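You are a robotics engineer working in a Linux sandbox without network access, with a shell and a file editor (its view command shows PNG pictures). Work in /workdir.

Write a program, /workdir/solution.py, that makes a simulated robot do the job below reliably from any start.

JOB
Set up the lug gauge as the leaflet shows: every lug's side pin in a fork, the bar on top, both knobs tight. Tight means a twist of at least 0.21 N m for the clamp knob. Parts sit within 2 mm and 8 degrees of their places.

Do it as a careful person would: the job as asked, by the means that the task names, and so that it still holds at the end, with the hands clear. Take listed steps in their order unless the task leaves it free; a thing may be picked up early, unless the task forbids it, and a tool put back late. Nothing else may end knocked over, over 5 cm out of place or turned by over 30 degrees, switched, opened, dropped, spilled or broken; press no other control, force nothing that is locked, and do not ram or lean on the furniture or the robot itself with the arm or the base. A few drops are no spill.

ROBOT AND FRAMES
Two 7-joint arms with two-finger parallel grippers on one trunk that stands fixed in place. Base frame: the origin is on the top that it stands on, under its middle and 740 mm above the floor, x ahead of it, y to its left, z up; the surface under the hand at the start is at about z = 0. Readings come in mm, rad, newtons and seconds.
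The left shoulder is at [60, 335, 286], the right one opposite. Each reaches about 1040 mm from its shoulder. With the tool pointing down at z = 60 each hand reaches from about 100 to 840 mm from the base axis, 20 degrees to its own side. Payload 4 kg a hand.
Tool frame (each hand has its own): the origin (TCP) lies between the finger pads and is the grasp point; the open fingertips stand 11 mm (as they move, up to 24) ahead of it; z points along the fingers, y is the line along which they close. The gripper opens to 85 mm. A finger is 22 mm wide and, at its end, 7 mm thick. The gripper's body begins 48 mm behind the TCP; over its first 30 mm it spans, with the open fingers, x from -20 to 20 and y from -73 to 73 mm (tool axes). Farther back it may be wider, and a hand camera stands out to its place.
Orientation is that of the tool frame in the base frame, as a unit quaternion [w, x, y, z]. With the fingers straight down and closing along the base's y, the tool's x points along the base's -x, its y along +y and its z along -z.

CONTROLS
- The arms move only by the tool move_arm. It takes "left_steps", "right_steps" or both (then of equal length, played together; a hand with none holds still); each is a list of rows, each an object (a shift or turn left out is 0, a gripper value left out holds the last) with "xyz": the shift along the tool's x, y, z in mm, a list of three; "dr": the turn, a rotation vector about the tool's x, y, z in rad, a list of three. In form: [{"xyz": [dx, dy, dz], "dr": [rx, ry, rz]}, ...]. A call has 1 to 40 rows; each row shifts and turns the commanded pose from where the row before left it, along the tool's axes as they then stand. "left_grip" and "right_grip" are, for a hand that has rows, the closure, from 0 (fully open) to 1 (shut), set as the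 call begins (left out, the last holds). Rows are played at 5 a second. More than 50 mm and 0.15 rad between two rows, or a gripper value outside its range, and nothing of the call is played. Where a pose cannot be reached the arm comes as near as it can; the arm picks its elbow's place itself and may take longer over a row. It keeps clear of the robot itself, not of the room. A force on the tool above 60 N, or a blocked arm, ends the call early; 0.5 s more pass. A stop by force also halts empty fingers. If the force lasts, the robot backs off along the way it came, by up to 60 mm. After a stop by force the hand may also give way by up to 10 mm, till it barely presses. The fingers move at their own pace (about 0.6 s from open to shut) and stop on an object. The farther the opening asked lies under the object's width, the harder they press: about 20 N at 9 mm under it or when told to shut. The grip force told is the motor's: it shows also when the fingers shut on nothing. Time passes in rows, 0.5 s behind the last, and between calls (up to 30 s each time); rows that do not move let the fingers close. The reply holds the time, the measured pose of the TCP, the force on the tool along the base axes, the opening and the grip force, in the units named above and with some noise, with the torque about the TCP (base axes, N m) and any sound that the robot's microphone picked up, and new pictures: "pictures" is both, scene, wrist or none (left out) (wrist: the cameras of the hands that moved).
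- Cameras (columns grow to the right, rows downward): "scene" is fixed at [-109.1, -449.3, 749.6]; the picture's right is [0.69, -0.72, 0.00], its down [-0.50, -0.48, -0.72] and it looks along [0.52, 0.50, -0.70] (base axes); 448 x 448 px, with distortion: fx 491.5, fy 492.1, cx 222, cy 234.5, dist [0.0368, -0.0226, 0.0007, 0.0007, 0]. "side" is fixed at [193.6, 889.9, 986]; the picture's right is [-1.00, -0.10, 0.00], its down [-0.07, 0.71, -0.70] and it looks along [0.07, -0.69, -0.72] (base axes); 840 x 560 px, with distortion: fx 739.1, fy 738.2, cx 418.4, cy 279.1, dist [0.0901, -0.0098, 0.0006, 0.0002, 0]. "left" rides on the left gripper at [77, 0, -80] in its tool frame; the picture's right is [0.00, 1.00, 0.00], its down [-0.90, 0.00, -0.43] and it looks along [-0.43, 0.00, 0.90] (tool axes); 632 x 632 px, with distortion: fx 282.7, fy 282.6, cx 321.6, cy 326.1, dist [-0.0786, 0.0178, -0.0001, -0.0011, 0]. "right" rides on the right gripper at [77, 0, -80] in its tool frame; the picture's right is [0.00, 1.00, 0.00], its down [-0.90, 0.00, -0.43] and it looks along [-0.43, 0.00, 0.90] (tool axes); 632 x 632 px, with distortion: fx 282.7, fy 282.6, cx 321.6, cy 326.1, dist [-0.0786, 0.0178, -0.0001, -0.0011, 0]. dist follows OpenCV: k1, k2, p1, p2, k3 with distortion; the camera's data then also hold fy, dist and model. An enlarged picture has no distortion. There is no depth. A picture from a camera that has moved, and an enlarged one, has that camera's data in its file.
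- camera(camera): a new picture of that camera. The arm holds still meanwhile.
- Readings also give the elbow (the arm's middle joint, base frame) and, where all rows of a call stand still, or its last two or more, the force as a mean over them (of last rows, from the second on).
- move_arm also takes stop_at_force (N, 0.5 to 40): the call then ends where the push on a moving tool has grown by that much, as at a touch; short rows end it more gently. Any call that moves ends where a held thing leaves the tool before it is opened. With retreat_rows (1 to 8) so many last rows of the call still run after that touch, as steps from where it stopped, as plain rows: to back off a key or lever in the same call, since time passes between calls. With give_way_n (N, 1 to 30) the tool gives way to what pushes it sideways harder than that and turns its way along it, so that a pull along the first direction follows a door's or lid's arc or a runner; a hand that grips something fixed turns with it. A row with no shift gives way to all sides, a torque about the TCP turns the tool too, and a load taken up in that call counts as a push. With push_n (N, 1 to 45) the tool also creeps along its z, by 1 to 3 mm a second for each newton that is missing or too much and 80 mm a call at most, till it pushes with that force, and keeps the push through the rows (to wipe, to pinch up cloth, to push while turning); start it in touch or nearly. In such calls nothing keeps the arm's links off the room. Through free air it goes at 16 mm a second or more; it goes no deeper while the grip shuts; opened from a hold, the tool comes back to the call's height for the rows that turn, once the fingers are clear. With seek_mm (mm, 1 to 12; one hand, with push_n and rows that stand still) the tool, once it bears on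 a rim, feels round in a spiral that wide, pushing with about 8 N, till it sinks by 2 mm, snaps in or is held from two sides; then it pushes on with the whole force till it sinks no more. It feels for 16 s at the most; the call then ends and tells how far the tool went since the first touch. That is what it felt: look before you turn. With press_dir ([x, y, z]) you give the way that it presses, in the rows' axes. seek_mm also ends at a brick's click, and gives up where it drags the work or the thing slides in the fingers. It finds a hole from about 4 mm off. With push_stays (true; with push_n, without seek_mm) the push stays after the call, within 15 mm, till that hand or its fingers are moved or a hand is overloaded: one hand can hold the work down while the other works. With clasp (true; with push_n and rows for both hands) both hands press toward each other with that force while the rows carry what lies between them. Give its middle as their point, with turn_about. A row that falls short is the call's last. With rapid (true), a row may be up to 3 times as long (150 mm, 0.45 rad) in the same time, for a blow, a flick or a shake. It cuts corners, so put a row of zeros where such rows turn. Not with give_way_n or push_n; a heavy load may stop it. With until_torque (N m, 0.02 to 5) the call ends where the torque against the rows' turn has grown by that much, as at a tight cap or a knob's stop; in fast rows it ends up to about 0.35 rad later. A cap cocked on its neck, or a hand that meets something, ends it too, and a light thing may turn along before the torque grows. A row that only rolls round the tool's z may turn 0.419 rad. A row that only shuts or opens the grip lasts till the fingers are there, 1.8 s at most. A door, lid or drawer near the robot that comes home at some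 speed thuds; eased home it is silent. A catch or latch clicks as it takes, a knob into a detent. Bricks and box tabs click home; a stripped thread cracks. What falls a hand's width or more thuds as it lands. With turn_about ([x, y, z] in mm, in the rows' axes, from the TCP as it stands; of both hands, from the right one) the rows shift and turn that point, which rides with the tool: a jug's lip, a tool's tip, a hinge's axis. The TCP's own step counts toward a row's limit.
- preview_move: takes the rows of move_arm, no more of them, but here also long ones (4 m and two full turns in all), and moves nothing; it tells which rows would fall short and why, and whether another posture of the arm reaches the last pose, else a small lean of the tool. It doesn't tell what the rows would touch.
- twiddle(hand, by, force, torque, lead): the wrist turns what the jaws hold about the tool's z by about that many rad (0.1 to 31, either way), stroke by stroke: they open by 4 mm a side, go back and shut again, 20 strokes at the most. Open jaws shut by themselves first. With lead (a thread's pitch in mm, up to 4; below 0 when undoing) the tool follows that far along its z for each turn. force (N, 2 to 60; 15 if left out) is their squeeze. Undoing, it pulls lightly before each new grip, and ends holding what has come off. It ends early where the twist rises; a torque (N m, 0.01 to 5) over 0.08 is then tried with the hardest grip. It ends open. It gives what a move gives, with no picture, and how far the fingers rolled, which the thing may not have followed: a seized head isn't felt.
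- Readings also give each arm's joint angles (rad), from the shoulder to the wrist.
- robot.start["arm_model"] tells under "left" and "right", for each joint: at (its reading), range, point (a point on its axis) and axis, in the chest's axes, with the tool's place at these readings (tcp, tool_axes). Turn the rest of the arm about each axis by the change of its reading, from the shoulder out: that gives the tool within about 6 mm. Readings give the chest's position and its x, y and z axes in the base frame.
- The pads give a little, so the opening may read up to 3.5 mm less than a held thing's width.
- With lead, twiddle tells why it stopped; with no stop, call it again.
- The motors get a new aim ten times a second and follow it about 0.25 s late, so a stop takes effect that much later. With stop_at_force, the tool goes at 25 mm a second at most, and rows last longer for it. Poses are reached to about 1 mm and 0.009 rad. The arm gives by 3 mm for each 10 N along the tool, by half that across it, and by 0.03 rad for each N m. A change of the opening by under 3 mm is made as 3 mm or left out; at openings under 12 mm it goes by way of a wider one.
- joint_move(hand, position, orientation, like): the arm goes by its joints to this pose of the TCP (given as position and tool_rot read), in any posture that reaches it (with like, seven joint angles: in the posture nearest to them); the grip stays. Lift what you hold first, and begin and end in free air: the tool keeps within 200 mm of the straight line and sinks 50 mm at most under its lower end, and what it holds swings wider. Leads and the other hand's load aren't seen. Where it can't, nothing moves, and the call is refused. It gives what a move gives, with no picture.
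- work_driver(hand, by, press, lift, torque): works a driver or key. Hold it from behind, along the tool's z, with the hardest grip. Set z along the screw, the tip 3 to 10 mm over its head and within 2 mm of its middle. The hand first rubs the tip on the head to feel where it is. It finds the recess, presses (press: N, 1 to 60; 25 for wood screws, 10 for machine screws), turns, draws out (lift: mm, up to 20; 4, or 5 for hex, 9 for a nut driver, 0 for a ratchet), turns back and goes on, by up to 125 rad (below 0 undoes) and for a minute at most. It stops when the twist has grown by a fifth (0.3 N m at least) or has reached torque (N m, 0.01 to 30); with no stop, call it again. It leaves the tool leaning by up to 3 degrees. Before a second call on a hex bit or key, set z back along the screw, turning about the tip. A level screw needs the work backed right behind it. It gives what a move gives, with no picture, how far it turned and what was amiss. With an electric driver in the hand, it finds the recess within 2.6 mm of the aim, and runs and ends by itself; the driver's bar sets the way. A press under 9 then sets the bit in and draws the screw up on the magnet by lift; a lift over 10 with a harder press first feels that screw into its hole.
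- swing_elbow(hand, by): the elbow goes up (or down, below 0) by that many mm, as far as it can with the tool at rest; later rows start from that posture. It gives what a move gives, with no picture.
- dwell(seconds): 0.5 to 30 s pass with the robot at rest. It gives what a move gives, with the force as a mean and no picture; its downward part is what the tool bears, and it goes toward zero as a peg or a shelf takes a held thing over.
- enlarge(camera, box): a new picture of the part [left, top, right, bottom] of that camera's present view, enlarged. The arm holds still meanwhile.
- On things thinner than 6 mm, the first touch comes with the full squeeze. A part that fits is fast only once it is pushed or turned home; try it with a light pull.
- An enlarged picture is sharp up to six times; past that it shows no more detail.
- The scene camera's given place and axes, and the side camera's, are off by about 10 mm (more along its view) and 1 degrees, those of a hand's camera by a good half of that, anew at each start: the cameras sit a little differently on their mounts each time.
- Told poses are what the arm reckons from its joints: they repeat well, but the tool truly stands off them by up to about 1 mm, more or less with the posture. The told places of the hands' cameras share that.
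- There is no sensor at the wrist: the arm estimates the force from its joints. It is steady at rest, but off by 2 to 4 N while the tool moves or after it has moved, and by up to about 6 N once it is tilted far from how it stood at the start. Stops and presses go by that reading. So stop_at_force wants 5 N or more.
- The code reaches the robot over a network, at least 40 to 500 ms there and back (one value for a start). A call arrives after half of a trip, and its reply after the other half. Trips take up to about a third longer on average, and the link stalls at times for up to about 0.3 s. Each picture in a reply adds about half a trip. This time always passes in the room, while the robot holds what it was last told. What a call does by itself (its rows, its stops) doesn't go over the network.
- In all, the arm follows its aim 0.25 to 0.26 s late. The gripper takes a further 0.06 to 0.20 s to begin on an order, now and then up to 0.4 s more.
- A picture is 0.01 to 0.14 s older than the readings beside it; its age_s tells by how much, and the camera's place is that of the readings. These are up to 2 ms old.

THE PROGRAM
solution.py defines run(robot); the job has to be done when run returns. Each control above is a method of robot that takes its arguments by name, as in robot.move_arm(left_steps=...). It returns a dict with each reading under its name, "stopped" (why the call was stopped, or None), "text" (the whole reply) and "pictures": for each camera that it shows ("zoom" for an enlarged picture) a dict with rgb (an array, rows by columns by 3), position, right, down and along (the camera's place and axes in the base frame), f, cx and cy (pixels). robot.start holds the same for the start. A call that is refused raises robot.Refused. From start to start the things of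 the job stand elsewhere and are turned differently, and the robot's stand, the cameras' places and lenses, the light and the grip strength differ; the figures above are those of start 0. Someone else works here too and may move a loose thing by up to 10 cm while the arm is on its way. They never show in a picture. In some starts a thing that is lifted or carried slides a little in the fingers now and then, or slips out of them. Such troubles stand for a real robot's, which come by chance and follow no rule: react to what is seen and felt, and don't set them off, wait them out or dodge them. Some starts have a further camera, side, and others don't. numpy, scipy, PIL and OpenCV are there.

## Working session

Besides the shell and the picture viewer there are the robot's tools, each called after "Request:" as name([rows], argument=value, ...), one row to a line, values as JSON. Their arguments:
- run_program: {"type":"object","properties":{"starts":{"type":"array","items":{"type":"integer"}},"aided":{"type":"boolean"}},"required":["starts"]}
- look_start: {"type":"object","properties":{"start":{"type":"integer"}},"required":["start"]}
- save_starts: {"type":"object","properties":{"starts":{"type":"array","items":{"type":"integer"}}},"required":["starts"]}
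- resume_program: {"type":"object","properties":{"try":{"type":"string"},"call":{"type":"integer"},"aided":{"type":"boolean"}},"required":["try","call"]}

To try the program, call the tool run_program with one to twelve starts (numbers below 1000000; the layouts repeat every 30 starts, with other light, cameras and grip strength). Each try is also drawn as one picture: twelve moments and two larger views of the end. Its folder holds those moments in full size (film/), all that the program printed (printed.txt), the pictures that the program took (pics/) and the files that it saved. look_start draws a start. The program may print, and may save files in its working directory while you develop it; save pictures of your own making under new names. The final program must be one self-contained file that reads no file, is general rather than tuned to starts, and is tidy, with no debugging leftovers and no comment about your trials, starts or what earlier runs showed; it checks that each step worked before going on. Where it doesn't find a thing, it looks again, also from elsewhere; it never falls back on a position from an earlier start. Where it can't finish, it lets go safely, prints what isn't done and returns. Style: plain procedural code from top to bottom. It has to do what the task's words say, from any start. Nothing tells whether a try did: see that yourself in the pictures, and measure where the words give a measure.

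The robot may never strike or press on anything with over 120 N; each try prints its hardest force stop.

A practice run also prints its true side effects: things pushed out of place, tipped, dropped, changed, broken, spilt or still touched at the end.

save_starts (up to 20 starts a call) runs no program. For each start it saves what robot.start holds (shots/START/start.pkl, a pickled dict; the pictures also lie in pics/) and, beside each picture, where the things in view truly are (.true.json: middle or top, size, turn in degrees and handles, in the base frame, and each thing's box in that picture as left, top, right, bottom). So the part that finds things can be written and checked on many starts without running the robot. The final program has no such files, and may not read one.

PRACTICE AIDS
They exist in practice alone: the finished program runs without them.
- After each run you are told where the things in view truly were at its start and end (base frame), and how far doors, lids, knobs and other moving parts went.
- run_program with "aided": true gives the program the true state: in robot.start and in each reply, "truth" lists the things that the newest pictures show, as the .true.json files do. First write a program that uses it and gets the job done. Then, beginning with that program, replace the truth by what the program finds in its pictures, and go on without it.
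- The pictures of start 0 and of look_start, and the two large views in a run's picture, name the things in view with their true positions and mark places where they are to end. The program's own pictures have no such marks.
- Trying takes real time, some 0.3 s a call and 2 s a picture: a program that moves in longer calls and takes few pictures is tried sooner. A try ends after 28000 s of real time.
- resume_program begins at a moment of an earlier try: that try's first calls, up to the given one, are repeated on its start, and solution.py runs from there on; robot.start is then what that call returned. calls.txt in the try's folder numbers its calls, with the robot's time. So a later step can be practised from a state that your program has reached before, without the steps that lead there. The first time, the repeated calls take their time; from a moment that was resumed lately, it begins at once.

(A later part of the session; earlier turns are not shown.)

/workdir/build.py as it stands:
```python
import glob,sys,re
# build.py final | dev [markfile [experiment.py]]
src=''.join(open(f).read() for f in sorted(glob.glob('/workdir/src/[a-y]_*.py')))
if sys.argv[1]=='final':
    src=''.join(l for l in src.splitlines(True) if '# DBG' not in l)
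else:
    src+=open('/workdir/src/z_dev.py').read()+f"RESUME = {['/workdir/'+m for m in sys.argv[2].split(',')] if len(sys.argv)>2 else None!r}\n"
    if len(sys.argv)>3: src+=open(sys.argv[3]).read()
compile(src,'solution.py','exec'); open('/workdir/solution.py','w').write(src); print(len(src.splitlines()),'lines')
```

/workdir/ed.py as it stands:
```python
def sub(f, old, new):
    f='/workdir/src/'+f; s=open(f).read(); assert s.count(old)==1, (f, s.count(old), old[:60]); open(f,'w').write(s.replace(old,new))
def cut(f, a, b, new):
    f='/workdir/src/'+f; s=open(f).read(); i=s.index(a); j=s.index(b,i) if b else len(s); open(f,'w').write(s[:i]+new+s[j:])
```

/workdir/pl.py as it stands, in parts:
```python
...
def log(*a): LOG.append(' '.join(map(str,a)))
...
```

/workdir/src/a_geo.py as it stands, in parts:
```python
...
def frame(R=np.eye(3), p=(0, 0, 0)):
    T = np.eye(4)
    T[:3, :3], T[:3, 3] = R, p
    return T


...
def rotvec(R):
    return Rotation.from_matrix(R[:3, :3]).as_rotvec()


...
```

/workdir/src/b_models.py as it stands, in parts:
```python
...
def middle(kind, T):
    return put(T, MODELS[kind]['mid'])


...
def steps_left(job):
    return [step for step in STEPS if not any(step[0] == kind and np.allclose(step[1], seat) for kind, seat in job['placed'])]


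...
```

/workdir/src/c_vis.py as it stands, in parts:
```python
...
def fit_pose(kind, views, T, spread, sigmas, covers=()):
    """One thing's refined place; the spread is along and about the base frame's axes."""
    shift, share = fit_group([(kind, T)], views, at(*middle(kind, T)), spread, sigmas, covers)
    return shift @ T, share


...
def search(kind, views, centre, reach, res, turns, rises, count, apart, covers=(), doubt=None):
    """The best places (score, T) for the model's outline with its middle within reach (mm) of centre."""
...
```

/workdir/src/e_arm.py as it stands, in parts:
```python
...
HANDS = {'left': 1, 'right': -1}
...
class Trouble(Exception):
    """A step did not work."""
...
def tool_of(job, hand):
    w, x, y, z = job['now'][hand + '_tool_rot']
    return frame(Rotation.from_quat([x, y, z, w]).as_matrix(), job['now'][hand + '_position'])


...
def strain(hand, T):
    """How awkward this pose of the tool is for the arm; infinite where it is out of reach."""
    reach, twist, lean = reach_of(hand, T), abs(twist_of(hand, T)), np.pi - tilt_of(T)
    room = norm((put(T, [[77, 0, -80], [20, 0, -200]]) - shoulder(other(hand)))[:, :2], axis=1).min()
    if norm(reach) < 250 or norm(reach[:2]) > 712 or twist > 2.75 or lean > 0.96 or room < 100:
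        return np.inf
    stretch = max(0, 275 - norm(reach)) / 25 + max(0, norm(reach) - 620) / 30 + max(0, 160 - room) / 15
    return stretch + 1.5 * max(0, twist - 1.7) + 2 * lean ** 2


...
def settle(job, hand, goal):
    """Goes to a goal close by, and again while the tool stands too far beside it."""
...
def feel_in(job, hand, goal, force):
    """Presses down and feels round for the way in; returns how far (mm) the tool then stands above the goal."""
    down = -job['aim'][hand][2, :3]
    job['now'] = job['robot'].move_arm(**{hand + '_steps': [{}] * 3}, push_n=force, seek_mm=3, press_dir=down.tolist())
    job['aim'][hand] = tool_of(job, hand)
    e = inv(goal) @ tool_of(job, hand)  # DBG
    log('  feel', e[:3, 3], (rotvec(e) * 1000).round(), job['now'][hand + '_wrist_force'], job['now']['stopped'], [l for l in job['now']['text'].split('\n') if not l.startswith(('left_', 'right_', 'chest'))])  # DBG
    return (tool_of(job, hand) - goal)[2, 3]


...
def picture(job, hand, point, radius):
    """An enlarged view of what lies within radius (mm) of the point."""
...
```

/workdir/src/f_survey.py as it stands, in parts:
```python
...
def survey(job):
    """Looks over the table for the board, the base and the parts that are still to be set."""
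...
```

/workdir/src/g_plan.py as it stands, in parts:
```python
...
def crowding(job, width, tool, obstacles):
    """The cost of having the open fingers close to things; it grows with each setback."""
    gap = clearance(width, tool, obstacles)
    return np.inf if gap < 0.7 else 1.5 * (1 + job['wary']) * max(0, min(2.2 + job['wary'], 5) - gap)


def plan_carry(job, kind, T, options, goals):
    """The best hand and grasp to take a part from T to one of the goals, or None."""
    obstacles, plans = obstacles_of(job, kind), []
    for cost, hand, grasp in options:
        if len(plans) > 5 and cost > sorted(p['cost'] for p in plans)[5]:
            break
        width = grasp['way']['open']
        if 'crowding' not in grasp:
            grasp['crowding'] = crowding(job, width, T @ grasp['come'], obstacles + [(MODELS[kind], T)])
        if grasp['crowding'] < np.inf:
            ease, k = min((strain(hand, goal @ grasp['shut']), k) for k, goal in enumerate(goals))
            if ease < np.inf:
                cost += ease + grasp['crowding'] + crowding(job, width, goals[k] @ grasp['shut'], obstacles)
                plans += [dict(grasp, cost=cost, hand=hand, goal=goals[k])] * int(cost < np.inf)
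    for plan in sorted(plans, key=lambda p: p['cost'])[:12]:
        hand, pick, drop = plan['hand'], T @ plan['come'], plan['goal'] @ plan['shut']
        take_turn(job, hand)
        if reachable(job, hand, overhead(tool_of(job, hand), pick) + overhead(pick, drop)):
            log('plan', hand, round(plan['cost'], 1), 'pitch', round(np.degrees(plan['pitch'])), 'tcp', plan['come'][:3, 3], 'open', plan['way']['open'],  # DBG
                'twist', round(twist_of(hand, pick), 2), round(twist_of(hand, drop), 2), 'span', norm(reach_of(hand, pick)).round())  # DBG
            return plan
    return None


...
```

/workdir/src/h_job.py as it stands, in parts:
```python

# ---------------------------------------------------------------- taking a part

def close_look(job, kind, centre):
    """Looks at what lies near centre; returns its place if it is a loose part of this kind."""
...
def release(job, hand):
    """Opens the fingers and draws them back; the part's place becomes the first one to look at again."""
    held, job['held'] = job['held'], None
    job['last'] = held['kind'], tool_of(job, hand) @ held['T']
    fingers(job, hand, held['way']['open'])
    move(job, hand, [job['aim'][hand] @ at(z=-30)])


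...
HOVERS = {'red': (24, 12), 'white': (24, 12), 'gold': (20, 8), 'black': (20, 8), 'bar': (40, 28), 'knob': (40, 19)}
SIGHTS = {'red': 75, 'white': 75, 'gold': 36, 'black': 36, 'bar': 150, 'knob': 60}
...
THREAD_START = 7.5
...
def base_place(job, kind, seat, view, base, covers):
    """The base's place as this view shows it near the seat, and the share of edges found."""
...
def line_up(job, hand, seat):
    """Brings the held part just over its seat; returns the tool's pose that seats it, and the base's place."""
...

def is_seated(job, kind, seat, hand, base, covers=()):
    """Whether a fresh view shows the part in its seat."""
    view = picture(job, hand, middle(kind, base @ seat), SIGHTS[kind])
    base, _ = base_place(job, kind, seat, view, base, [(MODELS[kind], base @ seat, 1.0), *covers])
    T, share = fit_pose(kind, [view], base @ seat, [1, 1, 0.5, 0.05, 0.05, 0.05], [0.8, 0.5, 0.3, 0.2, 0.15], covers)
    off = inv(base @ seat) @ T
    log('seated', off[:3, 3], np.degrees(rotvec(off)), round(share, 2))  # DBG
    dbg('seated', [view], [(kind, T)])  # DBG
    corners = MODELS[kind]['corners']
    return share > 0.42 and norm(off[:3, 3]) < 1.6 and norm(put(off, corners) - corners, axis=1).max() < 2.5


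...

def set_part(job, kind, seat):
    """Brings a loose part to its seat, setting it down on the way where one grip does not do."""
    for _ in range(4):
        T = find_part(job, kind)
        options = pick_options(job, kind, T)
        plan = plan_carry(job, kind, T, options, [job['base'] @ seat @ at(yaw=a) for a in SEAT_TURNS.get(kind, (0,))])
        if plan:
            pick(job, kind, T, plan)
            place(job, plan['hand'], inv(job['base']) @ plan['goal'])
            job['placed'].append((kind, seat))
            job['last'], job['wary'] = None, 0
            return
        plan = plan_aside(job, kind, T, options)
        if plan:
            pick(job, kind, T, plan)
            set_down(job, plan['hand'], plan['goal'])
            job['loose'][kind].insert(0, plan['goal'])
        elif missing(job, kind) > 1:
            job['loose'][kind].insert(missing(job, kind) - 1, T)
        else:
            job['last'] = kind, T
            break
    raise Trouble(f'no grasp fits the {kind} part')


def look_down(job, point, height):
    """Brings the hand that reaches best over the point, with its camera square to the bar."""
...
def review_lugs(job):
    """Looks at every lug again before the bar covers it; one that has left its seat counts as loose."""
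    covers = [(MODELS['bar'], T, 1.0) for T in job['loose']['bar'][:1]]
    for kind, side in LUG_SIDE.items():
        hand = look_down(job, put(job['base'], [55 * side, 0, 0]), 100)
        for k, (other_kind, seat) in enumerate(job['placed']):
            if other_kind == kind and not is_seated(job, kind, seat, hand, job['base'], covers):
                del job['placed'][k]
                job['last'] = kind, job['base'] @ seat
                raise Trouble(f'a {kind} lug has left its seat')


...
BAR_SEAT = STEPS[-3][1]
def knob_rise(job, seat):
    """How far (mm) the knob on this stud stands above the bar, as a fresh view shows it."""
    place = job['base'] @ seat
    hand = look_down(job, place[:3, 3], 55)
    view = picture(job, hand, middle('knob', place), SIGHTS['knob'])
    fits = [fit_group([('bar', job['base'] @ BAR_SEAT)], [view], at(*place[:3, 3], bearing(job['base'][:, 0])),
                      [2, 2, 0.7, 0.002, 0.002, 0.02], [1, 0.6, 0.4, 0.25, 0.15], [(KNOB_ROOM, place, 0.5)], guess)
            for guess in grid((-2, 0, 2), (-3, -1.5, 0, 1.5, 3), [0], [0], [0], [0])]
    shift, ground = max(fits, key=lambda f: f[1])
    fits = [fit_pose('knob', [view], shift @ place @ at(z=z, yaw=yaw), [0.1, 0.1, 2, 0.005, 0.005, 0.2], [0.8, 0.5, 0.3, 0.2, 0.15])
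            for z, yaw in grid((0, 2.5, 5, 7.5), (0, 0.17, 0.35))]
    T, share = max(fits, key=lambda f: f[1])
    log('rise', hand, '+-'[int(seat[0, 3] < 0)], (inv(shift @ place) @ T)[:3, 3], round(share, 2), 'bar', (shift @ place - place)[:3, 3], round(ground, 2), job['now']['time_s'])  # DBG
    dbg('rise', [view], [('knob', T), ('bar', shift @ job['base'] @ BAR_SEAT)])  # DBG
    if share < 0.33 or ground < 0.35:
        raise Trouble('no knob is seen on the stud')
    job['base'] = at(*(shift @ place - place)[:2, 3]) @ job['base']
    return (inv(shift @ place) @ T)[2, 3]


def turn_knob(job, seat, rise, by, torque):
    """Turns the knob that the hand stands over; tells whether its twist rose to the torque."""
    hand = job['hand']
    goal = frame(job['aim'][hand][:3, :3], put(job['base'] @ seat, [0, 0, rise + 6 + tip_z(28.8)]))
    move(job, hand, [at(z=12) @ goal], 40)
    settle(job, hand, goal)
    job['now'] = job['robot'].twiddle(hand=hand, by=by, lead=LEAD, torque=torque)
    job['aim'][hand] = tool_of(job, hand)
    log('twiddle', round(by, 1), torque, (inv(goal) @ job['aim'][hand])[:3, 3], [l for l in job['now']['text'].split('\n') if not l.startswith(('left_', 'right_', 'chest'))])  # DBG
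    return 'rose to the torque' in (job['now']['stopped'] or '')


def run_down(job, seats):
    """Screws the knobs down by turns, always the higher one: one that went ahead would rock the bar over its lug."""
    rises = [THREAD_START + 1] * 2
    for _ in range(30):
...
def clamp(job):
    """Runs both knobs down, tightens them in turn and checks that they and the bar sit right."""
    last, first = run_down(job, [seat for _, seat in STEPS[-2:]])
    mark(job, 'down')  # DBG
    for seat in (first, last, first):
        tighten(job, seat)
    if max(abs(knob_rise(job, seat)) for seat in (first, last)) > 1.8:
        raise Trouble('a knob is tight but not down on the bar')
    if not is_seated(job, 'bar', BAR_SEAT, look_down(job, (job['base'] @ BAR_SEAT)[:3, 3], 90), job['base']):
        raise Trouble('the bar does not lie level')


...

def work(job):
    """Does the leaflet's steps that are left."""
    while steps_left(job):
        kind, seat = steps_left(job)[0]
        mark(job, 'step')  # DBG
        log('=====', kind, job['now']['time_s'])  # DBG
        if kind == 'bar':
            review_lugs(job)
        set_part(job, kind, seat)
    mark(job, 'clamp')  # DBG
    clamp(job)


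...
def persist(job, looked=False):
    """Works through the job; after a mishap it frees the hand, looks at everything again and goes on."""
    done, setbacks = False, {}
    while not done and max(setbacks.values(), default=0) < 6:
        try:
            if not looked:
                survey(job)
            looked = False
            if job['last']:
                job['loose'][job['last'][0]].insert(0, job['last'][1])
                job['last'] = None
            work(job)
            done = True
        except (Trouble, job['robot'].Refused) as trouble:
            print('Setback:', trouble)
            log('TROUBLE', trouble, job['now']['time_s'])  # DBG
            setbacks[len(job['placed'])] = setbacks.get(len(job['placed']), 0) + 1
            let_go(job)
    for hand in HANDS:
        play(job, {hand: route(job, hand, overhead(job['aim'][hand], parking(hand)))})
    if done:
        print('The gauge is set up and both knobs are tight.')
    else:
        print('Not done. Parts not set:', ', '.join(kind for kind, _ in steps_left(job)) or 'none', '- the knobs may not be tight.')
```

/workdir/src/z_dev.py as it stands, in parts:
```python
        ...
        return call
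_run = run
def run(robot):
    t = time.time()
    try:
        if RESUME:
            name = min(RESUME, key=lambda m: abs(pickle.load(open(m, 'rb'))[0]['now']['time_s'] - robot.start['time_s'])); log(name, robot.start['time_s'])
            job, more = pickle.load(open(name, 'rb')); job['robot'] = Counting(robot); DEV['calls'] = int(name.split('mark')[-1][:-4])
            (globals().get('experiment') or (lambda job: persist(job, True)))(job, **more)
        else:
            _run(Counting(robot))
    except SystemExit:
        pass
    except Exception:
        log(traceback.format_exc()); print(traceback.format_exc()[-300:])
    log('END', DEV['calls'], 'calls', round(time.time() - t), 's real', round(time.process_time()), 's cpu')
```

```bash
cd /workdir && cp -r src src_bak2 && python - <<'E'
from ed import *
sub('e_arm.py','''    job['now'] = job['robot'].move_arm(**{hand + '_steps': [{}] * 3}, push_n=force, seek_mm=3, press_dir=down.tolist())
    job['aim'][hand] = tool_of(job, hand)
''','''    now = job['now'] = job['robot'].move_arm(**{hand + '_steps': [{}] * 3}, push_n=force, seek_mm=3, press_dir=down.tolist())
    job['aim'][hand] = tool_of(job, hand)
''')
sub('e_arm.py','''if not l.startswith(('left_', 'right_', 'chest'))])  # DBG
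    return (tool_of(job, hand) - goal)[2, 3]
''','''if not l.startswith(('left_', 'right_', 'chest'))])  # DBG
    if not now['stopped']:
        # The arm still strains toward where it felt last; make it rest where it stands.
        job['now'] = job['robot'].joint_move(hand=hand, position=now[hand + '_position'],
                                             orientation=now[hand + '_tool_rot'], like=now[hand + '_joint angles'])
    return (tool_of(job, hand) - goal)[2, 3]
''')
sub('e_arm.py','''max(0, 160 - room) / 15
    return stretch''','''max(0, 160 - room) / 15
    stretch += max(0, -HANDS[hand] * reach[1] - 540) / 20
    return stretch''')
cut('h_job.py','def is_seated(','def set_part(','''def is_seated(job, kind, seat, hand, base):
    """Whether a fresh view shows the part in its seat."""
    view = picture(job, hand, middle(kind, base @ seat), SIGHTS[kind])
    base, _ = base_place(job, kind, seat, view, base, [(MODELS[kind], base @ seat, 1.0)])
    T, share = fit_pose(kind, [view], base @ seat, [1, 1, 0.5, 0.05, 0.05, 0.05], [0.8, 0.5, 0.3, 0.2, 0.15])
    off = inv(base @ seat) @ T
    log('seated', off[:3, 3], np.degrees(rotvec(off)), round(share, 2))  # DBG
    dbg('seated', [view], [(kind, T)])  # DBG
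    corners, limit = MODELS[kind]['corners'], 2.6 if kind in BLOCK_SIDE else 1.6
    return share > 0.42 and norm(off[:3, 3]) < limit and norm(put(off, corners) - corners, axis=1).max() < limit + 0.9


def is_set(job, kind, seat):
    """Whether a look from above shows the part in its seat, or a knob on its stud."""
    if kind == 'knob':
        return knob_rise(job, seat) < THREAD_START + 2
    return is_seated(job, kind, seat, look_down(job, (job['base'] @ seat)[:3, 3], 90), job['base'])


def insert(job, hand, goal, slack):
    """Presses the held part down to the goal, feeling for the way in where it catches; tells whether it got there."""
    for push in (press_on, press_on, feel_in, feel_in, feel_in):
        lack = push(job, hand, goal, 10)
        log('lack', round(lack, 2))  # DBG
        if lack < slack:
            return True
    return False


def place(job, hand, seat):
    """Puts the held part into its seat, and a knob onto the start of its stud's thread."""
    kind = job['held']['kind']
    rise, slack = THREAD_START * (kind == 'knob'), 3.3 if kind in LUG_SIDE else 1.8
    for _ in range(3):
        goal, base = line_up(job, hand, seat)
        job['last'] = kind, at(z=5) @ base @ seat
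        settle(job, hand, at(z=HOVERS[kind][1] - 1.5) @ goal)
        if insert(job, hand, at(z=rise) @ goal, slack):
            release(job, hand)
            if is_set(job, kind, seat) if kind == 'knob' else is_seated(job, kind, seat, hand, base):
                return
            break
    raise Trouble(f'the {kind} part did not go into its seat')


def tick_off(job, kind, seat):
    job['placed'].append((kind, seat))
    job['last'], job['wary'] = None, 0


''')
sub('h_job.py','''            job['placed'].append((kind, seat))
            job['last'], job['wary'] = None, 0
            return
        plan = plan_aside''','''            tick_off(job, kind, seat)
            return
        plan = plan_aside''')
sub('h_job.py','''    covers = [(MODELS['bar'], T, 1.0) for T in job['loose']['bar'][:1]]
''','''    if any(norm((T - job['base'] @ BAR_SEAT)[:2, 3]) < 30 for T in job['loose']['bar'][:1]):
        return
''')
sub('h_job.py',"is_seated(job, kind, seat, hand, job['base'], covers)","is_seated(job, kind, seat, hand, job['base'])")
sub('h_job.py','''    """How far (mm) the knob on this stud stands above the bar, as a fresh view shows it."""''','''    """How far (mm) the knob on this stud stands above the bar, as a fresh view shows it; infinite with none."""''')
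sub('h_job.py','''        raise Trouble('no knob is seen on the stud')
''','''        return np.inf
''')
sub('h_job.py','''    hand = job['hand']
    goal = frame(job['aim']''','''    if rise == np.inf:
        raise Trouble('no knob is seen on the stud')
    hand = job['hand']
    goal = frame(job['aim']''')
sub('h_job.py','''    if not is_seated(job, 'bar', BAR_SEAT, look_down(job, (job['base'] @ BAR_SEAT)[:3, 3], 90), job['base']):''','''    if not is_set(job, 'bar', BAR_SEAT):''')
sub('h_job.py','''            if job['last']:
                job['loose']''','''            for kind, seat in steps_left(job)[:1] if job['last'] else ():
                if is_set(job, kind, seat):
                    tick_off(job, kind, seat)
            if job['last']:
                job['loose']''')
sub('g_plan.py','''                cost += ease + grasp['crowding'] + crowding(job, width, goals[k] @ grasp['shut'], obstacles)
''','''                cost += ease + grasp['crowding'] + crowding(job, width, goals[k] @ grasp['shut'], obstacles)
                cost += min(crowding(job, grasp['way']['width'], goals[k] @ grasp['shut'], obstacles), 2.5)
''')
E
grep -n "def cut" -A8 ed.py; sed -n '/^def persist/,$p' src/h_job.py; cat pl.py
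```

```text
3:def cut(f, a, b, new):
4-    f='/workdir/src/'+f; s=open(f).read(); i=s.index(a); j=s.index(b,i) if b else len(s); open(f,'w').write(s[:i]+new+s[j:])
def persist(job, looked=False):
    """Works through the job; after a mishap it frees the hand, looks at everything again and goes on."""
    done, setbacks = False, {}
    while not done and max(setbacks.values(), default=0) < 6:
        try:
            if not looked:
                survey(job)
            looked = False
            for kind, seat in steps_left(job)[:1] if job['last'] else ():
                if is_set(job, kind, seat):
                    tick_off(job, kind, seat)
            if job['last']:
                job['loose'][job['last'][0]].insert(0, job['last'][1])
                job['last'] = None
            work(job)
            done = True
        except (Trouble, job['robot'].Refused) as trouble:
            print('Setback:', trouble)
            log('TROUBLE', trouble, job['now']['time_s'])  # DBG
            setbacks[len(job['placed'])] = setbacks.get(len(job['placed']), 0) + 1
            let_go(job)
    for hand in HANDS:
        play(job, {hand: route(job, hand, overhead(job['aim'][hand], parking(hand)))})
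    if done:
        print('The gauge is set up and both knobs are tight.')
    else:
        print('Not done. Parts not set:', ', '.join(kind for kind, _ in steps_left(job)) or 'none', '- the knobs may not be tight.')
exec(open('/workdir/dev.py').read())
LOG=[]
def log(*a): LOG.append(' '.join(map(str,a)))
def reachable(*a): return True
def take_turn(job,h): job['hand']=h
def tool_of(job,h): return upright(360,300*HANDS[h],260)
def mkjob(s):
    d=pickle.load(open(f'data/{s}.pkl','rb')); t={x['name']:x for x in d['truth']}
    def lev(n,z): c=t[n]['centre']; return at(c[0],c[1],z,np.radians(t[n]['yaw']))
    job={'board':lev('gauge kit board',10),'base':lev('gauge base',26),'placed':[],'hand':'left','wary':0,'loose':{k:[] for k in HOLDS}}
    for k,T,q,_ in pickle.load(open(f'data/pose{s}.pkl','rb')): job['loose'][k].append(T)
    if s==21:
        S=pickle.load(open('data/side21.pkl','rb')); S=S[0] if isinstance(S,tuple) else S
        job['loose']['black']=[S if norm((middle('black',S)-middle('black',U))[:2])<15 else U for U in job['loose']['black']]
    job['loose']['bar']=[lev('gauge bar',t['gauge bar']['centre'][2]-5)]
    return job
def goals_of(job,kind,seat):
    return [job['base']@seat@at(yaw=a) for a in {'bar':(0,np.pi),'knob':np.arange(12)*np.pi/6}.get(kind,(0,))]
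def one(s):
    job=mkjob(s); out=[]
    for kind,seat in STEPS:
        T=job['loose'][kind].pop(0); t0=time.time()
        for k in range(3):
            o=pick_options(job,kind,T); p=plan_carry(job,kind,T,o,goals_of(job,kind,seat))
            if p:
                if p['cost']>6 or k: out.append(f"{s} {kind} {ypr(T)} {LOG[-1]} {time.time()-t0:.0f}s")
                break
            p=plan_aside(job,kind,T,o)
            out.append(f"{s} {kind} {ypr(T)} ASIDE {p and LOG[-1]} -> {p and ypr(p['goal'])} {time.time()-t0:.0f}s")
            if not p: break
            T=p['goal']
            if tilt_of(T)<0.5: T=at(*T[:2,3],10,bearing(T[:,0]))
        job['placed'].append((kind,seat))
    return out
if __name__=='__main__':
    with Pool(2) as P:
        for o in P.imap(one,[int(a) for a in sys.argv[1:]] or range(30)): print(*o,sep='\n',end='\n' if o else '',flush=True)
```

```bash
cd /workdir && python - <<'E'
from ed import *
cut('h_job.py','def persist(',"            work(job)\n",'''def persist(job):
    """Works through the job; after a mishap it frees the hand, looks at everything again and goes on."""
    done, setbacks = False, {}
    while not done and max(setbacks.values(), default=0) < 6:
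        try:
            take_stock(job)
''')
sub('h_job.py','''def work(job):''','''def take_stock(job):
    """Surveys the table. The part that was handled last may sit in its seat after all; else it is sought where it was."""
    survey(job)
    if job['last'] and is_set(job, *steps_left(job)[0]):
        tick_off(job, *steps_left(job)[0])
    if job['last']:
        job['loose'][job['last'][0]].insert(0, job['last'][1])
        job['last'] = None


def work(job):''')
sub('h_job.py','''def set_part(''','''def take_back(job, kind, seat):
    """Counts a part that has left its seat as loose again."""
    job['placed'] = [step for step in job['placed'] if step[1] is not seat]
    job['last'] = kind, job['base'] @ seat
    raise Trouble(f'a {kind} part has left its seat')


def set_part(''')
cut('h_job.py',"        for k, (other_kind, seat) in enumerate(job['placed']):","\n\n# ------",'''        for seat in [seat for k, seat in job['placed'] if k == kind]:
            if not is_seated(job, kind, seat, hand, job['base']):
                take_back(job, kind, seat)
''')
sub('h_job.py',"        raise Trouble('no knob is seen on the stud')\n","        take_back(job, 'knob', seat)\n")
sub('h_job.py',"step[1] is not seat]","not np.allclose(step[1], seat)]")
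sub('z_dev.py',"(lambda job: persist(job, True))","resume_persist")
sub('z_dev.py',"_run = run\n","""def resume_persist(job):
    real = take_stock
    def once(job): globals()['take_stock'] = real
    globals()['take_stock'] = once
    persist(job)
_run = run
""")
E
cat runs/019_*/log.txt runs/024_*/log.txt | grep "^rise" | python -c "
import sys,re
a=[(float(m[1]),float(m[2])) for l in sys.stdin for m in [re.search(r'\] ([\d.]+) bar \[.*\] ([\d.]+)',l)]]
print(len(a),sorted(x for x,_ in a)[:12],sorted(y for _,y in a)[:12])"
cat runs/019_*/log.txt runs/024_*/log.txt | grep "^seated" | awk '{print $NF}' | sort -n | head -20 | tr '\n' ' '; python pl.py 2>&1 | cut -c1-200 | tail -50
```

```text
266 [0.47, 0.48, 0.49, 0.49, 0.5, 0.5, 0.51, 0.51, 0.52, 0.52, 0.53, 0.53] [0.64, 0.67, 0.68, 0.69, 0.69, 0.69, 0.69, 0.7, 0.7, 0.7, 0.7, 0.7]
0.15 0.54 0.56 0.56 0.57 0.57 0.57 0.58 0.58 0.58 0.58 0.59 0.59 0.59 0.59 0.59 0.59 0.6 0.6 0.6 9 gold [348.9 350.2  13.7 110.7  27.7] plan left 7.1 pitch -30 tcp [ 0.   -4.12 31.14] open 17 twist 0.3 1.41 span 298.0 2s
10 gold [463.  159.4  11.7 112.2  14.5] plan left 11.5 pitch 7 tcp [  2.31 -10.62  28.84] open 17 twist -2.32 -0.88 span 511.0 4s
14 gold [255.1 339.3  14.3 174.    0.3] plan left 7.6 pitch 0 tcp [-4.59  2.5  29.61] open 17 twist -1.65 -1.17 span 271.0 2s
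18 gold [220.2 278.3  15.1 174.3   0.1] plan right 6.4 pitch 7 tcp [ 0.    5.17 29.63] open 17 twist 0.17 0.47 span 595.0 1s
20 black [ 358.1 -273.9   12.     5.5   27.5] ASIDE plan right 11.4 pitch -30 tcp [27.75  0.   19.01] open 18 twist -0.15 -1.52 span 342.0 -> [233.5   3.1  12.2 -30.   25.8] 5s
20 black [233.5   3.1  10.  -30.    0. ] plan right 3.6 pitch 0 tcp [ 0.  -2.5 30.1] open 17 twist -0.05 -2.29 span 383.0 7s
21 black [ 415.7 -162.9   16.2   82.8   89.7] ASIDE plan right 12.0 pitch 90 tcp [-2.49 23.67 16.  ] open 17 twist -0.48 1.76 span 395.0 -> [ 248.2    3.9   13.2 -150.    35.5] 4s
21 black [ 248.2    3.9   13.2 -150.    35.5] plan right 5.0 pitch 7 tcp [ 0.    0.42 31.93] open 17 twist 0.74 0.74 span 495.0 6s
22 red [ 95.2 179.9   6.1  80.1  10. ] plan left 7.6 pitch -30 tcp [17.21  0.   36.2 ] open 61 twist 0.01 2.04 span 295.0 1s
22 black [ 377.6 -130.4   11.2  -88.4    0.7] plan left 8.6 pitch 0 tcp [ 2.49 -2.5  31.67] open 17 twist 1.04 -0.63 span 595.0 3s
```

```bash
cd /workdir && python - <<'E'
from ed import *
sub('h_job.py',"if share < 0.33 or ground < 0.35:","if share < 0.39 or ground < 0.4:")
E
python build.py dev
```

```text
1520 lines
```

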